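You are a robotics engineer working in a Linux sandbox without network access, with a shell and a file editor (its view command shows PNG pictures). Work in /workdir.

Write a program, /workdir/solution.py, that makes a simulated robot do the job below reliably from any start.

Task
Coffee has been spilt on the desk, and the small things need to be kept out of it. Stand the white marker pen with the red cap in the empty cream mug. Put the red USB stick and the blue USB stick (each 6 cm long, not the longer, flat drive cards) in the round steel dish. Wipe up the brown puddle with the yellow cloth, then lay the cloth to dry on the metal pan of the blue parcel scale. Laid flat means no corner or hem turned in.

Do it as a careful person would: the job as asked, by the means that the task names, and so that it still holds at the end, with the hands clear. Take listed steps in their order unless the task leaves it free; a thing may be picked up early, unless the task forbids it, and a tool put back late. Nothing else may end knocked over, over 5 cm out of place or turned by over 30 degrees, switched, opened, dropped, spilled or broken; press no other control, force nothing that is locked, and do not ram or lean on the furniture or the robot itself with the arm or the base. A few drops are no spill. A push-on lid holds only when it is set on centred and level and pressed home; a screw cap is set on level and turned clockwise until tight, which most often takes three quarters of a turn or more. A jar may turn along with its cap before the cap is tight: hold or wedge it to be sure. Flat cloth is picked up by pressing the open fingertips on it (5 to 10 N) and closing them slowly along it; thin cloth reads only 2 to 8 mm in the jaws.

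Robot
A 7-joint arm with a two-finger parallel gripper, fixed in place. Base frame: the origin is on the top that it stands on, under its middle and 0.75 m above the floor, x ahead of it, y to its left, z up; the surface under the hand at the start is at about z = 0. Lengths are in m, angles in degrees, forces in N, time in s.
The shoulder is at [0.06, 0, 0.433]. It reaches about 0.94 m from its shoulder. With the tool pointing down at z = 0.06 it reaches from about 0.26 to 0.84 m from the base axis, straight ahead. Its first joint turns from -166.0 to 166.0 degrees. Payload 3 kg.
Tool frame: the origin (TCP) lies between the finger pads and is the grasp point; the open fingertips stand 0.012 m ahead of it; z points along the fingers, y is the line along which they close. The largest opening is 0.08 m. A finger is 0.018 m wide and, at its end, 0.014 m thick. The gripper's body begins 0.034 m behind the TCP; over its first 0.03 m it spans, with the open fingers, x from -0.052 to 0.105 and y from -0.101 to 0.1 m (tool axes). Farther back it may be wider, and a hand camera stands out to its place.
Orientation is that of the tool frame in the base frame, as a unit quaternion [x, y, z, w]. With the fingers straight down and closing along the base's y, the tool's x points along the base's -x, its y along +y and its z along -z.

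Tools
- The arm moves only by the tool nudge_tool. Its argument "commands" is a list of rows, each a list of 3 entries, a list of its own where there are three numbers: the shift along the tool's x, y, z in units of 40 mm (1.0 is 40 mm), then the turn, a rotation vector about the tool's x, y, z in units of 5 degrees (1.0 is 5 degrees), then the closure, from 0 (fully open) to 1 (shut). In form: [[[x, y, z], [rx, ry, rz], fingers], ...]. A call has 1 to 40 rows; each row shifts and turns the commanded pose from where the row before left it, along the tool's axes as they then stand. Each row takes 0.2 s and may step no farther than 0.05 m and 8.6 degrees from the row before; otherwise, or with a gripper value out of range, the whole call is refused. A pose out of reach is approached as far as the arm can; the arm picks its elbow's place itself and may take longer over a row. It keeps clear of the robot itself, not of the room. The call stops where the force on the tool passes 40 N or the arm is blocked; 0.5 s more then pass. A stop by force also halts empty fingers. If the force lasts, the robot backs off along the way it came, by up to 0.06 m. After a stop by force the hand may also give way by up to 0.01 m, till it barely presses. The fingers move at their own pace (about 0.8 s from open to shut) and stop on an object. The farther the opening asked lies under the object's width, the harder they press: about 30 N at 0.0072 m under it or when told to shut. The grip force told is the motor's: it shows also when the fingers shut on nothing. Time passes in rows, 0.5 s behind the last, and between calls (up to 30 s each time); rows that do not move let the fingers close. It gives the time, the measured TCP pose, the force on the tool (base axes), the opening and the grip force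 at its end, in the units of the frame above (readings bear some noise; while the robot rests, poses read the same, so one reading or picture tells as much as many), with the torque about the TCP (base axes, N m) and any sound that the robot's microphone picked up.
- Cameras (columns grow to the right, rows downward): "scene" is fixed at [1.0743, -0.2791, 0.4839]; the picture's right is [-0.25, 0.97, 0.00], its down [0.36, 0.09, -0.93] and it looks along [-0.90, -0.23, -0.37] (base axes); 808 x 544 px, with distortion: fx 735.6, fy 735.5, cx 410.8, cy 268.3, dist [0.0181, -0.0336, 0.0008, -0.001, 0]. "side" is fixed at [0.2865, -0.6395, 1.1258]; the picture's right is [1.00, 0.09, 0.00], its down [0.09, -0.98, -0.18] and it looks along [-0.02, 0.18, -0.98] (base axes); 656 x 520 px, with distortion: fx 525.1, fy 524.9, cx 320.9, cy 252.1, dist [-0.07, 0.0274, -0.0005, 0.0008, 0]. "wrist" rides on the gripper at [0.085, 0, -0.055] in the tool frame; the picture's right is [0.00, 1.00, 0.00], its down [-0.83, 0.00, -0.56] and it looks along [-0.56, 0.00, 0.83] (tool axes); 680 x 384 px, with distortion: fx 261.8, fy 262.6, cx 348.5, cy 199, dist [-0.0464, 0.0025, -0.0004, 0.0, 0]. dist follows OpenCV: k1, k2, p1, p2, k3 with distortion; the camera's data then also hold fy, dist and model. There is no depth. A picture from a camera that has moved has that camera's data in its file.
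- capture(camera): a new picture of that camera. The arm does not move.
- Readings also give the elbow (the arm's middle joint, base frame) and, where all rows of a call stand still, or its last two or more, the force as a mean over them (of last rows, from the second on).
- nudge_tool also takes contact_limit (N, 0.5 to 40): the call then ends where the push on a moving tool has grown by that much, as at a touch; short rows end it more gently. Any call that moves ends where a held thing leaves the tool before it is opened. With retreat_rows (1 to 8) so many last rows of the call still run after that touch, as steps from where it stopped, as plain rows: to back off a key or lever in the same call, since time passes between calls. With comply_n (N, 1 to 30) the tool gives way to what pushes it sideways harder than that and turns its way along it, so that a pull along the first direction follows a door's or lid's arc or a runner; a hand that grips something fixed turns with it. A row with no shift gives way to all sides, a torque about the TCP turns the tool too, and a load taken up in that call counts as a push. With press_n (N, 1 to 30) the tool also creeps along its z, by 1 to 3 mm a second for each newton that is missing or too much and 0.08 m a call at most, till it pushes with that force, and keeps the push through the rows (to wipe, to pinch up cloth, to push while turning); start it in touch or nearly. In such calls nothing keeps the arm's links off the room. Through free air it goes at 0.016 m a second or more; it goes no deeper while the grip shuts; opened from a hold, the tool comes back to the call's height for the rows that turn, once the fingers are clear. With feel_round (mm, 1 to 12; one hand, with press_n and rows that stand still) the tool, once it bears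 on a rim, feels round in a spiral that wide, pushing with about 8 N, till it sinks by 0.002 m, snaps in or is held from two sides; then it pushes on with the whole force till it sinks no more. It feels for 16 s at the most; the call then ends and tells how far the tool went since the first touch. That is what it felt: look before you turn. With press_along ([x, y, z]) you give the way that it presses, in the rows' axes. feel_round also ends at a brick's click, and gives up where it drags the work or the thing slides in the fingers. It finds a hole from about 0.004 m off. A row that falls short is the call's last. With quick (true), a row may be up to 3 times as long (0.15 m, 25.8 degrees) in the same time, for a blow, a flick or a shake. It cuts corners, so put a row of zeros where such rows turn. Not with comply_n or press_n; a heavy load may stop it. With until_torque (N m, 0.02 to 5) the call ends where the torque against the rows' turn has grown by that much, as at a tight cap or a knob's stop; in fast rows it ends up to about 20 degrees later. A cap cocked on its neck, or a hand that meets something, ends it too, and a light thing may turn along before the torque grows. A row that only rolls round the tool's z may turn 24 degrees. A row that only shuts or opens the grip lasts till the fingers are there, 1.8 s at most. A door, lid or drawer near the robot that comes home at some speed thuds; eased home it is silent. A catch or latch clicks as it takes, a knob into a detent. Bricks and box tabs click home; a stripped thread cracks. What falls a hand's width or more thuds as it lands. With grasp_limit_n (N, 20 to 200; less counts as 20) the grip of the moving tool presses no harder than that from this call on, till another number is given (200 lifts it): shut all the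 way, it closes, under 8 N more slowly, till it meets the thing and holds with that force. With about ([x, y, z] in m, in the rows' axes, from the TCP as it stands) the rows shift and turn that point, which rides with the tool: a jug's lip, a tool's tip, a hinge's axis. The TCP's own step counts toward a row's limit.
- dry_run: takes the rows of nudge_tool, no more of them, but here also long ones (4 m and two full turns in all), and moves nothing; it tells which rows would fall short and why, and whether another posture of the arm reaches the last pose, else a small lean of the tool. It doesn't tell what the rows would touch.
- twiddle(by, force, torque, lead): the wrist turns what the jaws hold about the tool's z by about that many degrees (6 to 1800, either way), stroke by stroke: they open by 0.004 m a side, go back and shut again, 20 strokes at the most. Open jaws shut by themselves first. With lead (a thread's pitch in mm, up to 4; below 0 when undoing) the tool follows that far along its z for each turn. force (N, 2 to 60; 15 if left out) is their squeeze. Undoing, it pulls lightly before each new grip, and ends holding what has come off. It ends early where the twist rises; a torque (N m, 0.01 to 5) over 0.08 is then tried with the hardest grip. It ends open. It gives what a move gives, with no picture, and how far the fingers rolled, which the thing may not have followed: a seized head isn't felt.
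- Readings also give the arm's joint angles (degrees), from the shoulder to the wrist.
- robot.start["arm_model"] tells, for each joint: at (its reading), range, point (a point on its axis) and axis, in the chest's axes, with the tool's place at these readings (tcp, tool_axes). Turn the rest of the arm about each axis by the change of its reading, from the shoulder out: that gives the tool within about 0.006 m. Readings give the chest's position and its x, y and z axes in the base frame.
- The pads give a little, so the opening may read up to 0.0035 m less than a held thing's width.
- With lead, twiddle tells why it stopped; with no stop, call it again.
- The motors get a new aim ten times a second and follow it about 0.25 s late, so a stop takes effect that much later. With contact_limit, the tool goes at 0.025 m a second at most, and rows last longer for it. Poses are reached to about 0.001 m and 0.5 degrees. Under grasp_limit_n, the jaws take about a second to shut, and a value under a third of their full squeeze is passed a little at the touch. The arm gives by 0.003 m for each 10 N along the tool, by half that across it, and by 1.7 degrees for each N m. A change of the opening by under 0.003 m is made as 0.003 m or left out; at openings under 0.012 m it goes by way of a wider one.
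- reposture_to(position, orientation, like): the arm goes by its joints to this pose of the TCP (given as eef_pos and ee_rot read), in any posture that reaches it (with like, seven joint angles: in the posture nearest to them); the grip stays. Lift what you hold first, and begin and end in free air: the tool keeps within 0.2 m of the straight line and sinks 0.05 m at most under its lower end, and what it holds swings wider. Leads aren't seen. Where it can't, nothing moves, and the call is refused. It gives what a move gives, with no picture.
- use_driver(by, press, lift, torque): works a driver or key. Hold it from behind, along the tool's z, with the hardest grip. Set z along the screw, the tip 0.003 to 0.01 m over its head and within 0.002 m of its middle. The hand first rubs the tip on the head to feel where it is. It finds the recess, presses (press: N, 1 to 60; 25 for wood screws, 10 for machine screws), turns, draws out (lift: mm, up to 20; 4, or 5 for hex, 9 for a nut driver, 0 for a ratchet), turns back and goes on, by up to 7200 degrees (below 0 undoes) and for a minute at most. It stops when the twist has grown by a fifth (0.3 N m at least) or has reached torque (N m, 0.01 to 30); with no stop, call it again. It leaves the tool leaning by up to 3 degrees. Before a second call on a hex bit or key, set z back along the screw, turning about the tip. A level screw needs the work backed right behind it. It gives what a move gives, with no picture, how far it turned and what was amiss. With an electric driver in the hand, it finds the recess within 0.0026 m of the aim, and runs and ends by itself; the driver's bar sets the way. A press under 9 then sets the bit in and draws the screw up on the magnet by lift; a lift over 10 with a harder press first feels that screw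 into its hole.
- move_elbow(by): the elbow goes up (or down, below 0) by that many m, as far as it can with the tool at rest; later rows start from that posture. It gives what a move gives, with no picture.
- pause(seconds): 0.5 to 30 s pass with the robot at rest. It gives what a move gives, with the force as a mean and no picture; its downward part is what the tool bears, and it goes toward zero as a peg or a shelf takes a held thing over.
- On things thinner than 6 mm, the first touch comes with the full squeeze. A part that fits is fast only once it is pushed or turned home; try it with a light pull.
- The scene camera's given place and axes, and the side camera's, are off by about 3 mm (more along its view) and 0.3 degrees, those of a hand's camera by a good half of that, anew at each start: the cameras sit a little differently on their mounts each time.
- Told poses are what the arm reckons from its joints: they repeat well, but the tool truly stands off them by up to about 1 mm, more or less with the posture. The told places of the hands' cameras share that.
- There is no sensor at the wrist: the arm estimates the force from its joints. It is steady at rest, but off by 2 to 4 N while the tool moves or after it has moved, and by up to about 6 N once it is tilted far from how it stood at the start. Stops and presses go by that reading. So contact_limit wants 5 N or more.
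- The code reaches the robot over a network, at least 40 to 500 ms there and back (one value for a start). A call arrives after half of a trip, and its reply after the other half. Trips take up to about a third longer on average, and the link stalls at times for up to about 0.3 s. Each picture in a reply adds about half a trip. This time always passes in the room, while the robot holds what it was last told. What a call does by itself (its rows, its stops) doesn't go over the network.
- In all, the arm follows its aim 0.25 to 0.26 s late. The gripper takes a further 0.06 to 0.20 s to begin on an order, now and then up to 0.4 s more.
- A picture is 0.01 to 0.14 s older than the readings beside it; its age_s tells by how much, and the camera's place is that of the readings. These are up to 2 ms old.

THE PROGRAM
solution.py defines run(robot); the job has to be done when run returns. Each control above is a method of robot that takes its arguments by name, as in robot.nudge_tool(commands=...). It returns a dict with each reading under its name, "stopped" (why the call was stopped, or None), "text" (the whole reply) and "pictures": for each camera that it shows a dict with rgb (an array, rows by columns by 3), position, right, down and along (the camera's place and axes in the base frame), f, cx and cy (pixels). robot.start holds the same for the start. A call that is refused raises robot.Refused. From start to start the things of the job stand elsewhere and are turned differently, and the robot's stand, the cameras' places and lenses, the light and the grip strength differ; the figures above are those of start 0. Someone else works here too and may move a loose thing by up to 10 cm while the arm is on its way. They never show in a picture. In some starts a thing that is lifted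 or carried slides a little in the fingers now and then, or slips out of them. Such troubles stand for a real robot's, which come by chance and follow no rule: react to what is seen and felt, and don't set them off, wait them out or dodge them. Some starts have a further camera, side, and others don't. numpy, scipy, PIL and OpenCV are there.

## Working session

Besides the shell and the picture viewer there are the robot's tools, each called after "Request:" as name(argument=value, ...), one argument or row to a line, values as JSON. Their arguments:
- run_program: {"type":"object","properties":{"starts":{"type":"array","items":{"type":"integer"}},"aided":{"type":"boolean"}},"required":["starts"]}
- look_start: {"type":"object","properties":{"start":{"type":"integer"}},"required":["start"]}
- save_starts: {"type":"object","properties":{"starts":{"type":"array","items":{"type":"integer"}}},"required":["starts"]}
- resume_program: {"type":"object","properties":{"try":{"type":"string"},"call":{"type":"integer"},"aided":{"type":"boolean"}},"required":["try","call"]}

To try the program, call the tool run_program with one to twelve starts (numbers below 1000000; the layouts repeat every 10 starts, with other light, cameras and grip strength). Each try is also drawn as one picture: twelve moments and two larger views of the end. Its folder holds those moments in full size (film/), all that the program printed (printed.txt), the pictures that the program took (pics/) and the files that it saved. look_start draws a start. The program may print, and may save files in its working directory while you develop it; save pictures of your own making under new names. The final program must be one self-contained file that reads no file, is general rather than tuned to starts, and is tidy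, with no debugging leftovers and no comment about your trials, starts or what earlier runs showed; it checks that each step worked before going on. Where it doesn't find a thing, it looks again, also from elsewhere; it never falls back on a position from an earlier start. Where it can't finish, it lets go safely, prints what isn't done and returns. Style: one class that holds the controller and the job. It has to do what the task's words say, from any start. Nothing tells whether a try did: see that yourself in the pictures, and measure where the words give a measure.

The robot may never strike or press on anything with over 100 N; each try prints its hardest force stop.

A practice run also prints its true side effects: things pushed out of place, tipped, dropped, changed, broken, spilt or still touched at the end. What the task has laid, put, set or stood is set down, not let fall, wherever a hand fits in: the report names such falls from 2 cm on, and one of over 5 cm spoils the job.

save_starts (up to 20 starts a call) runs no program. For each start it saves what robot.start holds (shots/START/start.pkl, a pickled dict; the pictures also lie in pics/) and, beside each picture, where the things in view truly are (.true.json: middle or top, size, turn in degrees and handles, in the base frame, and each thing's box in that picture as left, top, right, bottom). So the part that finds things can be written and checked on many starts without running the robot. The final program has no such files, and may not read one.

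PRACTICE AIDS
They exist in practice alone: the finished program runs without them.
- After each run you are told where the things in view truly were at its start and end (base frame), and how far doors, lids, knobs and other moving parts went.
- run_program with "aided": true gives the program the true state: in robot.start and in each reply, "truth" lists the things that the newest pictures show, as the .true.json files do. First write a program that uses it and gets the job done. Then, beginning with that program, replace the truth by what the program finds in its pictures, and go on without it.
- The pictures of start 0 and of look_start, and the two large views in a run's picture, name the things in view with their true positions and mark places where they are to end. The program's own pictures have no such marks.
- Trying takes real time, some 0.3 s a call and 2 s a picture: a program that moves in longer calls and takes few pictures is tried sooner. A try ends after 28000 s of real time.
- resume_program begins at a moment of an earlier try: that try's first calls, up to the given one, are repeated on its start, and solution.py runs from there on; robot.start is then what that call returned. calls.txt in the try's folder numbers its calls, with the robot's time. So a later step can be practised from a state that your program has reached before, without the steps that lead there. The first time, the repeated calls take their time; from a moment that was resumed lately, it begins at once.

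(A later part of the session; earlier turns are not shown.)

```bash
cd /workdir && cat build.sh && wc -l src/* && cat src/a_head.py src/b_vision.py
```

```text
#!/bin/sh
# build.sh [debug [extra.py]]
cd /workdir; cat src/a_head.py src/b_vision.py src/c_arm.py src/d_job.py > solution.py
[ -n "$1" ] && cat src/z_debug.py >> solution.py
[ -n "$2" ] && cat $2 >> solution.py
python3 -c "import solution"
   61 src/a_head.py
  526 src/b_vision.py
  152 src/c_arm.py
  949 src/d_job.py
   69 src/z_debug.py
 1757 total
"""Clear a marker and two USB sticks off a desk, wipe up a puddle and lay the cloth on a scale.

Things are found with the hand's camera, in pictures redrawn as seen from straight above at the
height of the feature that is sought. Grasps are chosen for their clearance from what the camera
has seen, and every step is checked by sight or by feel before the next one begins.
Lengths are in m and angles in degrees, in the robot's base frame unless said otherwise.
"""
import re
from itertools import combinations, product
from types import SimpleNamespace as Record

import cv2
import numpy as np
from scipy import ndimage
from scipy.signal import fftconvolve
from scipy.spatial import cKDTree
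from scipy.spatial.transform import Rotation

UP = np.array([0.0, 0.0, 1.0])

# The things of the job.
MARKER_LENGTH, MARKER_RADIUS = 0.135, 0.009
MARKER_CAP_AT, MARKER_PLUG_AT = 0.044, -0.064    # middles of its two red parts, from its middle
MARKER_CAP, MARKER_PLUG = 0.047, 0.0085          # their lengths
STICK_BODY, STICK_HEIGHT = (0.045, 0.018), 0.009
STICK_REACH = 0.036                              # from the middle of its body to the end of its plug
MUG_RADIUS, MUG_RIM, MUG_FLOOR = 0.039, 0.095, 0.007
DISH_RADIUS, DISH_RIM, DISH_FLOOR = 0.073, 0.042, 0.014
PAN_SIZE, PAN_TOP = (0.160, 0.166), 0.032         # towards the scale's panel, and across
PANEL_DEPTH, PANEL_TOP = 0.047, 0.022
CLOTH_SIDE, CLOTH_THICK = 0.157, 0.004

# The robot.
FULL_GAP = 0.08
FINGERTIP = 0.012                                 # how far the fingertips stand ahead of the TCP
STAND = Record(x=(-0.25, 0.145), y=(-0.125, 0.21), top=0.10)


# ---------------------------------------------------------------------------------- geometry

def unit(angle):
    """The level unit vector with this heading."""
    return np.array([np.cos(np.radians(angle)), np.sin(np.radians(angle)), 0.0])


def heading(vector):
    return float(np.degrees(np.arctan2(vector[1], vector[0])))


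def wrap(angle, period=360.0):
    return (angle + period / 2) % period - period / 2


def at_height(point, z):
    return np.array([point[0], point[1], z], float)


def apart(a, b):
    """The level distance between two points."""
    return float(np.hypot(a[0] - b[0], a[1] - b[1]))


# ---------------------------------------------------------------------------------- pictures

def project(picture, points):
    """Pixel columns and rows of points; far outside the picture for those out of view."""
    rays = np.asarray(points, float) - picture["position"]
    depth = rays @ picture["along"]
    ahead = depth > 1e-3
    depth = np.where(ahead, depth, 1.0)
    x, y = rays @ picture["right"] / depth, rays @ picture["down"] / depth
    k1, k2, p1, p2, k3 = picture.get("dist", (0.0,) * 5)
    r2 = x * x + y * y
    gain = 1 + r2 * (k1 + r2 * (k2 + r2 * k3))
    u = picture["f"] * (x * gain + 2 * p1 * x * y + p2 * (r2 + 2 * x * x))
    v = picture.get("fy", picture["f"]) * (y * gain + p1 * (r2 + 2 * y * y) + 2 * p2 * x * y)
    pixels = np.stack([u + picture["cx"], v + picture["cy"]], axis=-1)
    return np.where((ahead & (r2 < 4.0))[..., None], pixels, -1e4)


def finger_mask(picture, position, rotation, gap):
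    """The pixels of a hand picture that the fingers hide."""
    mask = np.zeros(picture["rgb"].shape[:2], np.uint8)
    sections = [(0.015, -0.002, 0.017, 0.012), (-0.008, -0.002, 0.018, 0.012),
                (-0.022, 0.004, 0.033, 0.014), (-0.04, 0.004, 0.036, 0.016)]
    for side in (-1, 1):
        for pair in zip(sections, sections[1:]):
            corners = [(x, side * (gap / 2 + y), z) for z, inner, outer, half in pair
                       for x in (-half, half) for y in (inner, outer)]
            pixels = project(picture, position + np.array(corners) @ rotation.T)
            pixels = pixels[pixels[:, 0] > -1e3].astype(np.int32)
            if len(pixels) > 2:
                cv2.fillConvexPoly(mask, cv2.convexHull(pixels), 1)
    return mask > 0


def grey_gains(rgb):
    """Channel gains that turn the desk, the commonest nearly grey surface, truly grey."""
    pixels = cv2.blur(rgb.astype(np.float32), (7, 7))[::6, ::6].reshape(-1, 3)
    high, low = pixels.max(axis=1), pixels.min(axis=1)
    grey = pixels[(low > 20) & (high < 200) & (low > 0.72 * high)]
    if len(grey) < 100:
        return np.ones(3, np.float32)
    return np.median(grey.mean(axis=1, keepdims=True) / grey, axis=0).astype(np.float32)


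def balanced(rgb, gains):
    """A white-balanced image; highlights are left alone, as their channels are clipped."""
    share = np.clip((250 - rgb.max(axis=2, keepdims=True).astype(np.float32)) / 50, 0, 1)
    return rgb * (1 + share * (gains - 1))


def square(centre, half, cell):
    """A square grid on the desk: columns run along x, rows along y."""
    return Record(origin=np.asarray(centre[:2], float) - half, cell=cell,
                  size=int(round(2 * half / cell)) + 1)


def grid_point(grid, column, row, z):
    return at_height(grid.origin + grid.cell * np.array([column, row]), z)


def sample(image, grid, points):
    """The values of a grid's image at points."""
    cells = np.rint((np.asarray(points)[..., :2] - grid.origin) / grid.cell).astype(int)
    cells = np.clip(cells, 0, grid.size - 1)
    return image[cells[..., 1], cells[..., 0]]


def top_view(picture, grid, z):
    """The picture redrawn on the level plane at height z, and the cells that it shows."""
    steps = np.arange(grid.size) * grid.cell
    x, y = np.meshgrid(grid.origin[0] + steps, grid.origin[1] + steps)
    pixels = project(picture, np.stack([x, y, np.full_like(x, z)], axis=-1)).astype(np.float32)
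    image = cv2.remap(picture["image"], pixels, None, cv2.INTER_LINEAR,
                      borderMode=cv2.BORDER_REPLICATE)
    shown = cv2.remap(picture["clear"].astype(np.uint8), pixels, None, cv2.INTER_NEAREST)
    return image, shown > 0


def shrink(mask, cells):
    return cv2.erode(mask.astype(np.uint8), disc(cells)) > 0


def grow(mask, cells):
    return cv2.dilate(mask.astype(np.uint8), disc(cells)) > 0


def disc(cells):
    return cv2.getStructuringElement(cv2.MORPH_ELLIPSE, (2 * cells + 1, 2 * cells + 1))


# ---------------------------------------------------------------------------------- colours

def warmth(image):
    """Red level, saturation and hue (0 red, 1 yellow) of the warm colours in an image."""
    red, green, blue = cv2.split(cv2.GaussianBlur(image, (0, 0), 1.0))
    return red, (red - blue) / (red + 6), (green - blue) / np.maximum(red - blue, 1)


def is_red(image):
    """Red plastic, whether in shade or paled by glare."""
    level, saturation, hue = warmth(image)
    deep = ((level > 18) & (saturation > np.interp(level, (60, 200), (0.4, 0.22)))
            & (hue < np.interp(level, (40, 90), (0.27, 0.23))))
    pale = (level > 60) & (saturation > np.interp(level, (60, 200), (0.27, 0.16))) & (hue < 0.12)
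    return deep | pale


def is_blue(image):
    red, green, blue = cv2.split(cv2.GaussianBlur(image, (0, 0), 1.0))
    least = np.interp(blue, (120, 230), (0.22, 0.15))
    return (blue - red > least * (blue + 6)) & (blue - green > 0.52 * (blue - red))


def is_slate(image):
    red, _, blue = cv2.split(cv2.GaussianBlur(image, (0, 0), 1.0))
    return blue - red > 0.07 * (blue + 6)


def is_yellow(image):
    """The cloth, whether deep in shade, stained or washed out by the light."""
    level, saturation, hue = warmth(image)
    least = np.interp(level, (30, 60, 170, 210, 250), (0.62, 0.66, 0.55, 0.38, 0.3))
    deep = (level > 25) & (saturation > least) & (hue > np.interp(level, (170, 230), (0.56, 0.76)))
    return deep | ((saturation > np.interp(level, (100, 250), (0.5, 0.11))) & (hue > 0.92))


def is_lemon(image):
    """The clean cloth, as against things of a more orange yellow."""
    level, saturation, hue = warmth(image)
    pale = (level > 150) & (saturation > np.interp(level, (170, 250), (0.35, 0.18))) & (hue > 0.82)
    return pale | (is_yellow(image) & (hue > 0.78))


def is_brown(image):
    level, saturation, hue = warmth(image)
    return (level < 110) & (saturation > 0.33) & (hue > 0.1) & (hue < 0.52)


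def is_beige(image):
    """Cream and beige: the mug, the floor and the walls."""
    _, saturation, hue = warmth(image)
    return (saturation > 0.14) & (hue > 0.4) & (hue < 1.1) & ~is_yellow(image)


def colour_share(pictures, colour, grid, z):
    """For each cell, the share of the pictures showing it that show it in this colour."""
    votes, count = np.zeros((2, grid.size, grid.size), np.float32)
    for picture in pictures:
        image, shown = top_view(picture, grid, z)
        votes += colour(image) & shown
        count += shown
    return votes / np.maximum(count, 1), count


def blobs(mask, shown, grid, z, least_area):
    """The connected patches of a mask, each with its place, size and direction."""
    labels, _ = ndimage.label(mask & shown)
    inside = shrink(np.pad(shown[1:-1, 1:-1], 1), 2)
    found = []
    for number, box in enumerate(ndimage.find_objects(labels), 1):
        patch = ndimage.binary_fill_holes(labels[box] == number)
        area = patch.sum() * grid.cell ** 2
        if area < max(least_area, 3 * grid.cell ** 2):
            continue
        rows, columns = np.nonzero(patch)
        points = grid.origin + grid.cell * np.c_[columns + box[1].start, rows + box[0].start]
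        spread, axes = np.linalg.eigh(np.cov(points.T))
        width, length = np.sqrt(12 * np.maximum(spread, 0))
< truncated lines 275-330 >
...ntre=grid_point(grid, column, row, z), score=float(score[row, column]))


def local_mean(image, radius, cell):
    kernel = disc(int(radius / cell)).astype(np.float32)
    return cv2.filter2D(image, -1, kernel / kernel.sum())


# ---------------------------------------------------------------------------------- things

def find_mug(pictures, grid):
    """The mug: a rim of the right size at the right height, and cream inside."""
    rim = ring_fit(edge_field(pictures, grid, MUG_RIM - 0.001), grid.cell,
                   (MUG_RADIUS, MUG_RADIUS - 0.0045))
    cream = local_mean(colour_share(pictures, is_beige, grid, MUG_RIM)[0], 0.033, grid.cell)
    mug = peak(rim * np.clip(cream / 0.45, 0, 1), grid, MUG_RIM)
    return mug if mug.score > 0.4 else None


def find_dish(pictures, grid):
    """The dish: a rim of the right size at the right height."""
    rim = ring_fit(edge_field(pictures, grid, DISH_RIM - 0.001), grid.cell,
                   (DISH_RADIUS, DISH_RADIUS - 0.004))
    dish = peak(rim, grid, DISH_RIM)
    return dish if dish.score > 0.3 else None


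def find_pan(pictures, grid):
    """The scale's pan; yaw points from its middle to the blue panel."""
    field = edge_field(pictures, grid, PAN_TOP - 0.001)

    def best(yaws, size):
        fits = [(peak(rectangle_fit(field, grid.cell, size, yaw), grid, PAN_TOP), yaw)
                for yaw in yaws]
        return max(fits, key=lambda fit: fit[0].score)

    pan, yaw = best(np.arange(0, 90, 2.5), (np.mean(PAN_SIZE),) * 2)
    slate, _ = colour_share(pictures, is_slate, grid, PANEL_TOP)
    low_edges = edge_field(pictures, grid, PANEL_TOP)

    def panel_fit(side):
        strip = np.array([[pan.centre + out * unit(side) + across * unit(side + 90)
                           for across in np.arange(-0.075, 0.076, 0.003)]
                          for out in PAN_SIZE[0] / 2 + np.arange(0.01, PANEL_DEPTH + 0.004, 0.002)])
        lines = (sample(low_edges, grid, strip) * np.exp(-2j * np.radians(side))).real
        return sample(slate, grid, strip[6:]).mean() + lines[6:].mean()

    yaw = max(yaw + 90.0 * np.arange(4), key=panel_fit)
    pan, pan_yaw = best(yaw + np.arange(-2, 2.1, 0.5), PAN_SIZE)
    pan.yaw = wrap(pan_yaw)
    return pan if pan.score > 0.4 else None


def find_markers(picture, grid, z=MARKER_RADIUS):
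    """Lying markers: a red cap, a pale barrel and a red plug in line; yaw points to the cap."""
    image, shown = top_view(picture, grid, z)
    reds = blobs(is_red(image), shown, grid, z, 25e-6)
    found = []
    for cap in reds:
        if not (0.03 < cap.length < 0.07 and 0.012 < cap.width < 0.036):
            continue
        for plug in reds:
            miss = abs(apart(cap.centre, plug.centre) - (MARKER_CAP_AT - MARKER_PLUG_AT))
            yaw = heading(cap.centre - plug.centre)
            if plug.area > 0.6 * cap.area or miss > 0.011 or abs(wrap(yaw - cap.yaw, 180)) > 25:
                continue
            barrel = plug.centre + np.linspace(0.012, 0.075, 22)[:, None] * unit(yaw)
            pale = np.percentile(sample(image, grid, barrel)[:, 1], 25)
            if pale < min(45, 1.7 * np.median(sample(image, grid, cap.points)[:, 1])):
                continue
            middle = (cap.centre + plug.centre - (MARKER_CAP_AT + MARKER_PLUG_AT) * unit(yaw)) / 2
            found.append(Record(centre=middle, yaw=yaw, whole=cap.whole and plug.whole,
                                misfit=miss + abs(cap.width - 0.02) + 0.3 / pale))
    return sorted(found, key=lambda marker: marker.misfit)


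def marker_in_hand(picture, pose, grip):
    """How the marker now sits in the fingers, judged by where its red ends show.

    A grip holds the marker's free tip and its axis in the tool's frame, and the lengths of the
    red parts at its free and its held end.
    """
    # Points in the plane midway between the fingers are written as z + x i, counted from the lens.
    flat = np.array([1j, 0, 1])
    lens = (picture["position"] - pose[0]) @ pose[1] @ flat
    sights = np.radians(np.arange(-75, 5, 0.2))
    ends = lens + 0.1 * np.exp(1j * sights)
    points = np.array([np.c_[ends.imag, np.full(len(ends), y), ends.real] for y in (-0.004, 0.004)])
    pixels = project(picture, pose[0] + points @ pose[1].T).astype(np.float32)
    level, saturation, hue = (cv2.remap(layer, pixels, None, cv2.INTER_NEAREST)
                              for layer in warmth(picture["image"]))
    shown, red = (level > 0).all(axis=0), ((level > 14) & (saturation > 0.3) & (hue < 0.4)).all(axis=0)
    fits = []
    for turn, slide in product(np.arange(-80, 81, 2), np.arange(-0.018, 0.025, 0.0015)):
        axis, tip = np.array([grip.axis, grip.tip + slide * grip.axis]) @ flat * np.exp(
            1j * np.radians(turn))
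        facing = 1j * axis * MARKER_RADIUS * np.sign(((lens - tip) / axis).imag)
        inside = np.full(len(sights), -np.inf)
        for end, inward in ((tip, -grip.reds[0]), (tip - MARKER_LENGTH * axis, grip.reds[1])):
            bounds = np.angle(end - lens + np.array([facing / 2, -facing / 2, facing + inward * axis]))
            inside = np.maximum(inside, np.minimum(sights - bounds.min(), bounds.max() - sights))
        wrong = np.degrees(abs(inside[shown & (red != (inside > 0))]))
        fits.append(Record(tip=np.array([tip.imag, 0, tip.real]), reds=grip.reds,
                           axis=np.array([axis.imag, 0, axis.real]),
                           misfit=np.interp(wrong, (0.5, 3), (0.1, 1)).sum()
                           + abs(turn) ** 0.5 + 300 * abs(slide)))
    return min(fits, key=lambda fit: fit.misfit)


def mug_in_view(picture, centre):
    """Whether a picture from close beside the mug shows its wall where that should be."""
    beside = unit(heading(centre - picture["position"]) + 90)
    points = [at_height(centre, z) + out * beside
              for z in (0.03, 0.045, 0.06) for out in (-0.024, -0.018, 0.018, 0.024)]
    cream = is_beige(picture["image"]) | is_yellow(picture["image"])
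    pixels = project(picture, points).astype(np.float32)[None]
    seen = cv2.remap((picture["clear"] & ~cream).astype(np.uint8), pixels, None, cv2.INTER_NEAREST)
    return seen.mean() < 0.45


def find_sticks(picture, colour, grid, z=STICK_HEIGHT / 2):
    """Patches of a colour that have the size of a USB stick's body, the best fitting first."""
    found = []
    for blob in colour_blobs(picture, colour, grid, z, 300e-6):
        ray = blob.centre - picture["position"]
        smear = 0.7 * STICK_HEIGHT * ray / abs(ray[2])
        long = blob.length - np.hypot(STICK_BODY[0], smear @ unit(blob.yaw))
        wide = blob.width - STICK_BODY[1] - abs(smear @ unit(blob.yaw + 90))
        blob.misfit = abs(long) + abs(wide)
        if -0.011 < long < 0.013 and -0.011 < wide < 0.008:
            found.append(blob)
    return sorted(found, key=lambda stick: stick.misfit)


def agree(sightings):
    """Merge sightings of the same thing; those seen most often come first."""
    groups = []
    for sighting in sorted(sightings, key=lambda s: s.misfit):
        for group in groups:
            if apart(group[0].centre, sighting.centre) < 0.015:
                group.append(sighting)
                break
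        else:
            groups.append([sighting])
    return [group[0] for group in sorted(groups, key=len, reverse=True)]


def find_cloth(pictures, grid, z=CLOTH_THICK, colour=is_yellow):
    """The yellow patch that is most like the cloth; yaw runs along one of its hems.

    spread is near 1 if it lies flat, and less if a corner or a hem is turned in.
    """
    share, count = colour_share(pictures, colour, grid, z)
    cells = max(1, round(0.003 / grid.cell))
    mask = grow(shrink(shrink(grow(share >= 0.5, cells), cells), cells), cells)
    patches = [patch for patch in blobs(mask, count > 0, grid, z, 0.15 * CLOTH_SIDE ** 2)
               if patch.area < 1.5 * CLOTH_SIDE ** 2]
    for patch in patches:
        patch.misfit = abs(patch.length - CLOTH_SIDE) + abs(patch.width - CLOTH_SIDE)
    if not patches:
        return None
    cloth = min(patches, key=lambda patch: patch.misfit)
    hull = cv2.convexHull(cloth.points.astype(np.float32))
    cloth.outline = cv2.approxPolyDP(hull, 0.001, True)[:, 0]
    if len(cloth.outline) < 4:
        return None
    corners = max(map(np.array, combinations(cloth.outline, 4)), key=cv2.contourArea)
    spans = [apart(corners[first], corners[first - 1]) for first in range(4)]
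    spans += [apart(*corners[first::2]) / np.sqrt(2) for first in (0, 1)]
    cloth.spread = min(min(spans) / CLOTH_SIDE, cloth.area / CLOTH_SIDE ** 2)
    sides = (cloth.outline - np.roll(cloth.outline, 1, axis=0)) @ (1, 1j)
    cloth.yaw = max(range(90), key=lambda yaw: abs(sides) @ np.exp(
        -(wrap(np.angle(sides, deg=True) - yaw, 90) / 14) ** 2))
    return cloth


def hem_offset(cloth, origin, outward):
    """How far from a point the hem lies that faces a heading."""
    points = cloth.points - origin[:2]
    strips = np.rint(points @ unit(outward + 90)[:2] / 0.008)
    reach = points @ unit(outward)[:2]
    return np.percentile([reach[strips == strip].max() for strip in np.unique(strips)], 65)


def cloth_middle(cloth, support=None):
    """Midway between the hems; a hem that hangs off the support centred there does not count."""
    origin = cloth.centre if support is None else at_height(support, cloth.centre[2])
    middle = origin
    for yaw in (cloth.yaw, cloth.yaw + 90):
        ahead, behind = hem_offset(cloth, origin, yaw), hem_offset(cloth, origin, yaw + 180)
        if support is not None and max(ahead, behind) > CLOTH_SIDE / 2 + 0.015:
            offset = np.sign(ahead - behind) * (CLOTH_SIDE / 2 - min(ahead, behind))
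        else:
            offset = (ahead - behind) / 2
        middle = middle + offset * unit(yaw)
    return middle


def fold_side(cloth, middle):
    """The heading of the hem or corner where the cloth falls most short of a square."""
    def lack(turn):
        reach = (cloth.outline - middle[:2]) @ unit(cloth.yaw + turn)[:2]
        return CLOTH_SIDE / 2 * abs(unit(turn)).sum() - reach.max()

    return cloth.yaw + max(range(0, 360, 45), key=lack)


def depth_inside(cloth, point):
    """How far inside the cloth's outline a point lies."""
    return cv2.pointPolygonTest(cloth.outline, (float(point[0]), float(point[1])), True)


def find_stains(pictures, grid, least_area):
    """Brown patches on the desk, the largest first."""
    share, count = colour_share(pictures, is_brown, grid, 0.0)
    mask = grow(shrink(share >= 0.5, 1), 1)
    stains = blobs(mask, count >= min(2, len(pictures)), grid, 0.0, least_area)
    return sorted(stains, key=lambda stain: -stain.area)


# ---------------------------------------------------------------------------------- the room

def raised_points(pictures):
    """Points on things that stand above the desk, by stereo from pictures taken side by side."""
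    first = pictures[0]
    eye = np.asarray(first["position"], float)
    cell = eye[2] / 170
    grid = square(eye + 1.3 * eye[2] * np.asarray(first["along"]), 300 * cell, cell)

    def detail(picture):
        image, shown = top_view(picture, grid, 0.0)
        level = np.log(image + 12)
        fine = cv2.GaussianBlur(level, (0, 0), 0.8) - cv2.GaussianBlur(level, (0, 0), 3.0)
        return fine * shrink(shown, 4)[..., None]

    def power(a, b):
        return cv2.blur(cv2.transform(a * b, np.full((1, 3), 1 / 3)), (7, 7))

    reference, *others = [detail(picture) for picture in pictures]
    own = power(reference, reference)
    heights = eye[2] * (1 - 1 / np.arange(0.94, eye[2] / max(eye[2] - 0.15, 0.4 * eye[2]), 0.025))
    marked = np.nonzero((own > 0.04 ** 2) & ((reference ** 2).mean(axis=2) > 0.6 * own))
    match = np.ones((len(heights), len(marked[0])), np.float32)
    for picture, other in zip(pictures[1:], others):
        lens = np.asarray(picture["position"], float)
        for layer, z in zip(match, heights):
            near, far = 1 - z / eye[2], lens[2] / (lens[2] - z)
            corner = lens[:2] + far * (eye[:2] + near * (grid.origin - eye[:2]) - lens[:2])
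            warp = np.c_[near * far * np.eye(2), (corner - grid.origin) / cell]
            moved = cv2.warpAffine(other, warp, own.shape,
                                   flags=cv2.INTER_LINEAR | cv2.WARP_INVERSE_MAP)
            likeness = 2 * power(reference, moved) / (own + power(moved, moved) + 2e-4)
            np.minimum(layer, likeness[marked], out=layer)
    level, best = match.argmax(axis=0), match.max(axis=0)
    rival = np.where(abs(np.arange(len(heights))[:, None] - level) > 4, match, 0).max(axis=0)
    z = heights[level][:, None]
    places = eye[:2] + (grid.origin + cell * np.c_[marked[::-1]] - eye[:2]) * (1 - z / eye[2])
    points = np.c_[places, z][(best > 0.72) & (best > rival + 0.2) & (heights[level] > 0.014)]
    points = clustered(clustered(points, 0.009, 12), 0.02, 30)
    return clustered(np.unique(np.rint(points / 0.003), axis=0) * 0.003, 0.03, 12)


def clustered(points, radius, least):
    """Those of the points that have company."""
    if not len(points):
        return points
    return points[cKDTree(points).query_ball_point(points, radius, return_length=True) >= least]


def desk_edges(pictures, grid):
    """The edges of the desk that are in view, each as an outward normal and an offset along it."""
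    beige, count = colour_share(pictures, is_beige, grid, 0.0)
    beyond = grow(shrink(beige > 0.6, 5), 5)
    desk = grow(shrink((beige <= 0.6) & (count > 0), 3), 3)
    border = grid.origin + grid.cell * np.argwhere(grow(beyond, 1) & grow(desk, 1))[:, ::-1]
    top = grid.origin + grid.cell * np.argwhere(desk & (count > 1))[:, ::-1]
    if not len(border) or not len(top):
        return []

    def edge(angle):
        normal = unit(angle)[:2]
        facing = border[sample(beyond, grid, border + 0.012 * normal)] @ normal
        facing = np.sort(facing[facing > np.percentile(top[::20] @ normal, 85)])
        if not len(facing):
            return Record(length=0.0)
        votes = np.searchsorted(facing, facing + 0.005) - np.searchsorted(facing, facing - 0.005)
        return Record(normal=unit(angle), offset=facing[votes.argmax()],
                      length=votes.max() * grid.cell / 2)

    longest = max(np.arange(0, 360, 0.5), key=lambda angle: edge(angle).length)
    return [side for side in map(edge, longest + 90.0 * np.arange(4)) if side.length > 0.08]


def common_patch(pictures, colour, centre, radius, heights):
    """Where, near a centre, the pictures agree best on a patch of a colour."""
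    grid = square(centre, radius, 0.001)
    patches = []
    for z in heights:
        share, count = colour_share(pictures, colour, grid, z)
        patches += blobs((share > 0.6) & (disc(grid.size // 2) > 0), count > 1, grid, z, 40e-6)
    return max(patches, key=lambda patch: patch.area / (pictures[0]["position"] - patch.centre)[2] ** 2,
               default=None)
```

```bash
cd /workdir && cat src/c_arm.py src/z_debug.py
```

```text
# ---------------------------------------------------------------------------------- the arm
# A pose is a pair: the TCP's position, and a matrix whose columns are the tool's axes.

def hand(yaw, pitch=0.0):
    """Fingers down with the camera looking towards yaw; pitch swings them to the camera's side."""
    return Rotation.from_euler("ZY", [yaw, 180 + pitch], degrees=True).as_matrix()


def shifted(pose, by):
    return pose[0] + by, pose[1]


def alike(a, b, distance, angle):
    """Whether two poses are within a distance and an angle of each other."""
    return (np.linalg.norm(a[0] - b[0]) < distance
            and (a[1] * b[1]).sum() > 1 + 2 * np.cos(np.radians(angle)))


def grasp_plan(point, lift, yaw, pitch, gap):
    """A grasp with the pads about a point, and the fingertips just over a surface at height lift."""
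    rotation = hand(yaw, pitch)
    cos, sin, _ = unit(abs(pitch))
    z = lift + 0.0015 + FINGERTIP * cos + 0.009 * sin
    grasp = (point - rotation[:, 2] * (z - point[2]) / cos, rotation)
    near = shifted(grasp, 0.045 * UP)
    above = shifted(near, -0.03 * rotation[:, 2])
    return Record(grasp=grasp, near=near, above=above, gap=gap, pitch=pitch,
                  poses=[above, grasp, above], tight=[(grasp, hand_balls(gap))])


def arm_model(readings):
    model = readings["arm_model"]
    axes, chest = np.array(model["axis"]), np.array(readings["chest position"])
    return Record(at=np.array(model["at"]), limits=np.array(model["range"]), chest=chest,
                  points=np.array(model["point"]), axes=axes, tcp=np.array(model["tcp"]),
                  tool=np.array(model["tool_axes"]).T, shoulder=chest + model["point"][0],
                  crosses=[np.cross(np.eye(3), axis / np.linalg.norm(axis)) for axis in axes])


def bearing(arm, point):
    return heading(point - arm.shoulder)


def posture(arm, joints):
    """The tool's pose and each joint's point and axis at these joint angles."""
    turn, shift, points, axes = np.eye(3), arm.chest, [], []
    for point, axis, cross, angle in zip(arm.points, arm.axes, arm.crosses,
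                                         np.radians(joints - arm.at)):
        points.append(turn @ point + shift)
        axes.append(turn @ axis)
        turn = turn + turn @ (np.sin(angle) * cross + (1 - np.cos(angle)) * cross @ cross)
        shift = points[-1] - turn @ point
    return Record(joints=joints, pose=(turn @ arm.tcp + shift, turn @ arm.tool),
                  points=np.array(points), axes=np.array(axes))


def follow(arm, state, pose):
    """The posture that reaches a nearby pose with the least motion, or None."""
    for _ in range(14):
        twist = pose[1] @ state.pose[1].T
        error = np.r_[pose[0] - state.pose[0], 0.1 * (twist - twist.T)[[2, 0, 1], [1, 2, 0]]]
        if np.linalg.norm(error) < 0.002:
            return state
        jacobian = np.c_[np.cross(state.axes, state.pose[0] - state.points), 0.2 * state.axes].T
        ease = np.clip(abs(arm.limits - state.joints[:, None]).min(axis=1) / 15, 0.15, 1)
        step = ease * (jacobian.T @ np.linalg.solve(ease * jacobian @ jacobian.T + 2e-4 * np.eye(6),
                                                    error))
        step = np.degrees(step) / max(1.0, abs(step).max() / 0.4)
        state = posture(arm, np.clip(state.joints + step, *arm.limits.T))
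    return None


def tilt_and_roll(arm, pose):
    """The tool's tilt as a rotation vector, and about how far the wrist is rolled from its middle."""
    axis = np.cross(-UP, pose[1][:, 2])
    tilt = axis * np.arccos(np.clip(-pose[1][2, 2], -1, 1)) / max(np.linalg.norm(axis), 1e-9)
    yaw = heading(-Rotation.from_rotvec(-tilt).apply(pose[1][:, 0]))
    return tilt, wrap(yaw - bearing(arm, pose[0]) + arm.limits[-1].mean())


def between(arm, start, goal, stride, turn):
    """Poses from start (left out) to goal, turning the way round that the wrist allows."""
    def split(pose):
        tilt, roll = tilt_and_roll(arm, pose)
        return np.r_[pose[0], tilt, np.radians(roll + bearing(arm, pose[0]) - arm.limits[-1].mean())]

    a, b = split(start), split(goal)
    if abs(b[6] - a[6]) > np.radians(335):
        b[6] -= np.sign(b[6] - a[6]) * 2 * np.pi
    swing = np.degrees(np.linalg.norm(b[3:6] - a[3:6]) + abs(b[6] - a[6]))
    count = int(np.ceil(max(np.linalg.norm(b[:3] - a[:3]) / stride, swing / turn, 1)))
    steps = np.linspace(a, b, count + 1)[1:]
    turns = Rotation.from_rotvec(steps[:, 3:6]) * Rotation.from_rotvec(steps[:, 6:] * UP)
    return list(zip(steps[:, :3], turns.as_matrix() @ hand(0)))


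def along(arm, poses, stride, turn):
    return [pose for start, goal in zip(poses, poses[1:])
            for pose in between(arm, start, goal, stride, turn)]


def hand_balls(gap):
    """Balls (x, y, z in the tool's frame, and radius) that stand for the hand and its camera."""
    balls = [(0, side * (gap / 2 + out), z, radius) for side in (-1, 1)
             for out, z, radius in ((0.007, 0.004, 0.009), (0.016, -0.018, 0.013))]
    balls += [(0, y, -0.054, 0.021) for y in np.linspace(-0.084, 0.084, 9)]
    balls += [(0, y, -0.082, 0.029) for y in np.linspace(-0.075, 0.075, 7)]
    balls += [(-0.036, 0, -0.052, 0.02), (-0.036, 0, -0.075, 0.02),
              (0.093, 0, -0.062, 0.026), (0.055, 0, -0.085, 0.016),
              (0, 0.08, -0.12, 0.026), (-0.052, -0.052, -0.14, 0.032),
              (0, 0, -0.13, 0.052), (0, 0, -0.19, 0.058), (0, 0, -0.24, 0.058)]
    return np.array(balls)


def arm_balls(state):
    """Balls that stand for the wrist, the forearm and the elbow."""
    elbow, wrist = state.points[3], state.points[5]
    knee = wrist - state.axes[4] * ((wrist - elbow) @ state.axes[4])
    balls = [np.r_[wrist + share * (knee - wrist), 0.065] for share in (0, 0.25, 0.5, 0.75)]
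    balls += [np.r_[wrist + 0.075 * state.axes[5], 0.055], np.r_[elbow, 0.1]]
    return np.array(balls)


def marker_balls(grip):
    return np.array([np.r_[grip.tip - back * grip.axis, MARKER_RADIUS]
                     for back in np.linspace(MARKER_RADIUS, MARKER_LENGTH - MARKER_RADIUS, 9)])


def placed(balls, pose):
    return np.c_[pose[0] + balls[:, :3] @ pose[1].T, balls[:, 3]]


def ring(centre, radius, z):
    return np.array([at_height(centre, z) + radius * unit(angle)
                     for angle in np.arange(0, 360, np.degrees(0.005 / radius))])


def slab(centre, yaw, ahead, across, z):
    """Points that fill a level rectangle, given by its extents along and across a heading."""
    return np.array([at_height(centre, z) + a * unit(yaw) + b * unit(yaw + 90)
                     for a in np.linspace(*ahead, int(np.ptp(ahead) / 0.008) + 2)
                     for b in np.linspace(*across, int(np.ptp(across) / 0.008) + 2)])


def columns_under(points):
    """The given points, thinned out, and all that lies between them and the desk."""
    points = points[np.argsort(-points[:, 2])]
    tops = points[np.unique(np.rint(points[:, :2] / 0.005), axis=0, return_index=True)[1]]
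    layers = np.vstack([tops - drop * UP for drop in np.arange(0, tops[:, 2].max(), 0.01)])
    return layers[layers[:, 2] > 0]



# ---- development hooks (not part of the final file)
import time as _time, traceback as _tb, pickle as _pk
_LOG = []; _ST = {}
def _log(*a):
    _LOG.append(' '.join(str(x) for x in a)); open('log.txt', 'w').write('\n'.join(_LOG) + '\n')
def _f(v):
    if isinstance(v, tuple) and len(v) == 2 and getattr(v[1], 'shape', 0) == (3, 3):
        return '<%s y%d t%d>' % (_f(v[0]), heading(v[1][:, 1]) - 90, np.degrees(np.arcsin(np.clip(v[1][2, 0], -1, 1))))
    if isinstance(v, np.ndarray): return str((v * 1000).round().astype(int).tolist()).replace(' ', '') if v.size <= 3 else '..'
    if isinstance(v, (float, np.floating)): return '%.4g' % v
    if isinstance(v, Record): return '{' + ' '.join(k + '=' + _f(x) for k, x in vars(v).items() if k not in ('poses', 'tight', 'points', 'load', 'near', 'above', 'away', 'over', 'path', 'outline', 'hems', 'corners', 'width', 'reds', 'trail', 'peek')) + '}'
    if isinstance(v, dict): return 'pic'
    if isinstance(v, (list, tuple)): return '[' + ','.join(_f(x) for x in v) + ']' if len(v) < 5 else '[%d]' % len(v)
    return getattr(v, '__name__', str(v))
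class _Spy:
    def __init__(s, r): s.r = r; s.start = r.start; s.Refused = r.Refused; s.n = 0; s.seen = {}; s.last = r.start; s.caps = []; s.truth(r.start)
    def truth(s, rep):
        k = 0
        for t in rep.get('truth') or []:
            n = t['name']
            if 'centre' not in t or n not in ('marker pen', 'usb stick', 'yellow microfibre cloth', 'mug', 'steel parts dish', 'parcel scale'): continue
            if n == 'usb stick': k += 1; n += str(k)
            d = str([t.get(x) for x in ('centre', 'yaw', 'tilt', 'own_corners', 'top_z', 'lies_open') if x in t]).replace(' ', '')
            if s.seen.get(n) != d: s.seen[n] = d; _log('        TRUE', n, d)
    def __getattr__(s, name):
        def call(**k):
            rep = getattr(s.r, name)(**k); s.n += 1
            if 'eef_pos' in rep:
                s.last = rep
                _log('    #%d' % s.n, 't', rep['time'], len(k.get('commands', [])), {a: b for a, b in k.items() if a != 'commands'} or '', _f((np.array(rep['eef_pos']), Rotation.from_quat(rep['ee_rot']).as_matrix())), 'F', rep['ft_force'], 'gap', rep['finger_gap'], rep['gripper_force'], 'q', str([round(j) for j in rep['joint angles']]).replace(' ', ''), (rep['stopped'] or '')[:70], [l for l in rep['text'].split('\n') if 'sound' in l or 'heard' in l] or '')
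            elif name == 'dry_run':
                if 'short' in rep['text']: _log('    #%d dry' % s.n, rep['text'][:160])
            else:
                _log('    #%d cap%d' % (s.n, len(s.caps)), k['camera']); s.truth(rep)
                s.caps.append(dict(cam=k['camera'], n=s.n, truth=rep.get('truth'), **{x: s.last.get(x) for x in ('eef_pos', 'ee_rot', 'finger_gap')})); _pk.dump(s.caps, open('caps.pkl', 'wb'))
            return rep
        return call
def _wrap(name):
    f = getattr(DeskTidier, name)
    def g(self, *a, **k):
        t = _time.process_time()
        if name in _STEPS: _log('>>', name, *[_f(x) for x in a])
        if name == 'choose' and getattr(a[0], '__name__', '') in ('marker_grasps', 'marker_stands', 'stick_grasps', 'stick_rests', 'slides', 'drags'):
            _ST[self.robot.n] = _pk.dumps({x: (v if x != 'readings' else {y: z for y, z in v.items() if y != 'pictures'}) for x, v in vars(self).items() if x not in ('robot', 'mount', 'overview', 'panorama', 'obstacles', 'raised') and not callable(v)} | {'obs': self.obstacles.data.astype(np.float16), 'fn': a[0].__name__, 'args': {x: v for x, v in a[0].gi_frame.f_locals.items() if x != 'self'}})
        try: r = f(self, *a, **k)
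        except Exception as e:
            _log('!!', name, repr(e)[:150]); raise
        if name not in _STEPS: _log('  =', name, *[x for x in a if isinstance(x, str)], _f(r), 'cpu%.1f' % (_time.process_time() - t))
        if name == 'survey': _log('  back', self.back, 'edges', _f(self.edges), 'walls', len(self.walls), {k: _f(v) for k, v in self.things.items()})
        return r
    setattr(DeskTidier, name, g)
_STEPS = [n for n in ('survey', 'stand_marker', 'stow_stick', 'wipe_puddle', 'lay_cloth', 'let_go', 'pinch_cloth', 'locate', 'pick', 'slide_cloth', 'drag_cloth', 'bring_marker', 'spread_cloth') if hasattr(DeskTidier, n)]
for _n in _STEPS + ['choose', 'measure', 'guesses', 'still_there', 'lower', 'marker_in_mug', 'stick_in_dish', 'find_puddle', 'held_marker', 'recheck', 'stains_at', 'centre_cloth']:
    if hasattr(DeskTidier, _n): _wrap(_n)
_mih = marker_in_hand
def marker_in_hand(*a):
    r = _mih(*a); _log('  = in_hand', _f(r)); return r
_miv = mug_in_view
def mug_in_view(*a):
    r = _miv(*a); _log('  = mug_in_view', r); return r
def run(robot):
    job = DeskTidier(_Spy(robot))
    try: _main(job)
    except Exception: _log(_tb.format_exc()); print(_tb.format_exc().replace('^', '')[-200:])
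    _pk.dump(_ST, open('states.pkl', 'wb'))
    np.save('raised.npy', job.raised.astype(np.float32)); _log('RSS', __import__('resource').getrusage(0).ru_maxrss // 1000)
def _main(job): job.run()
```

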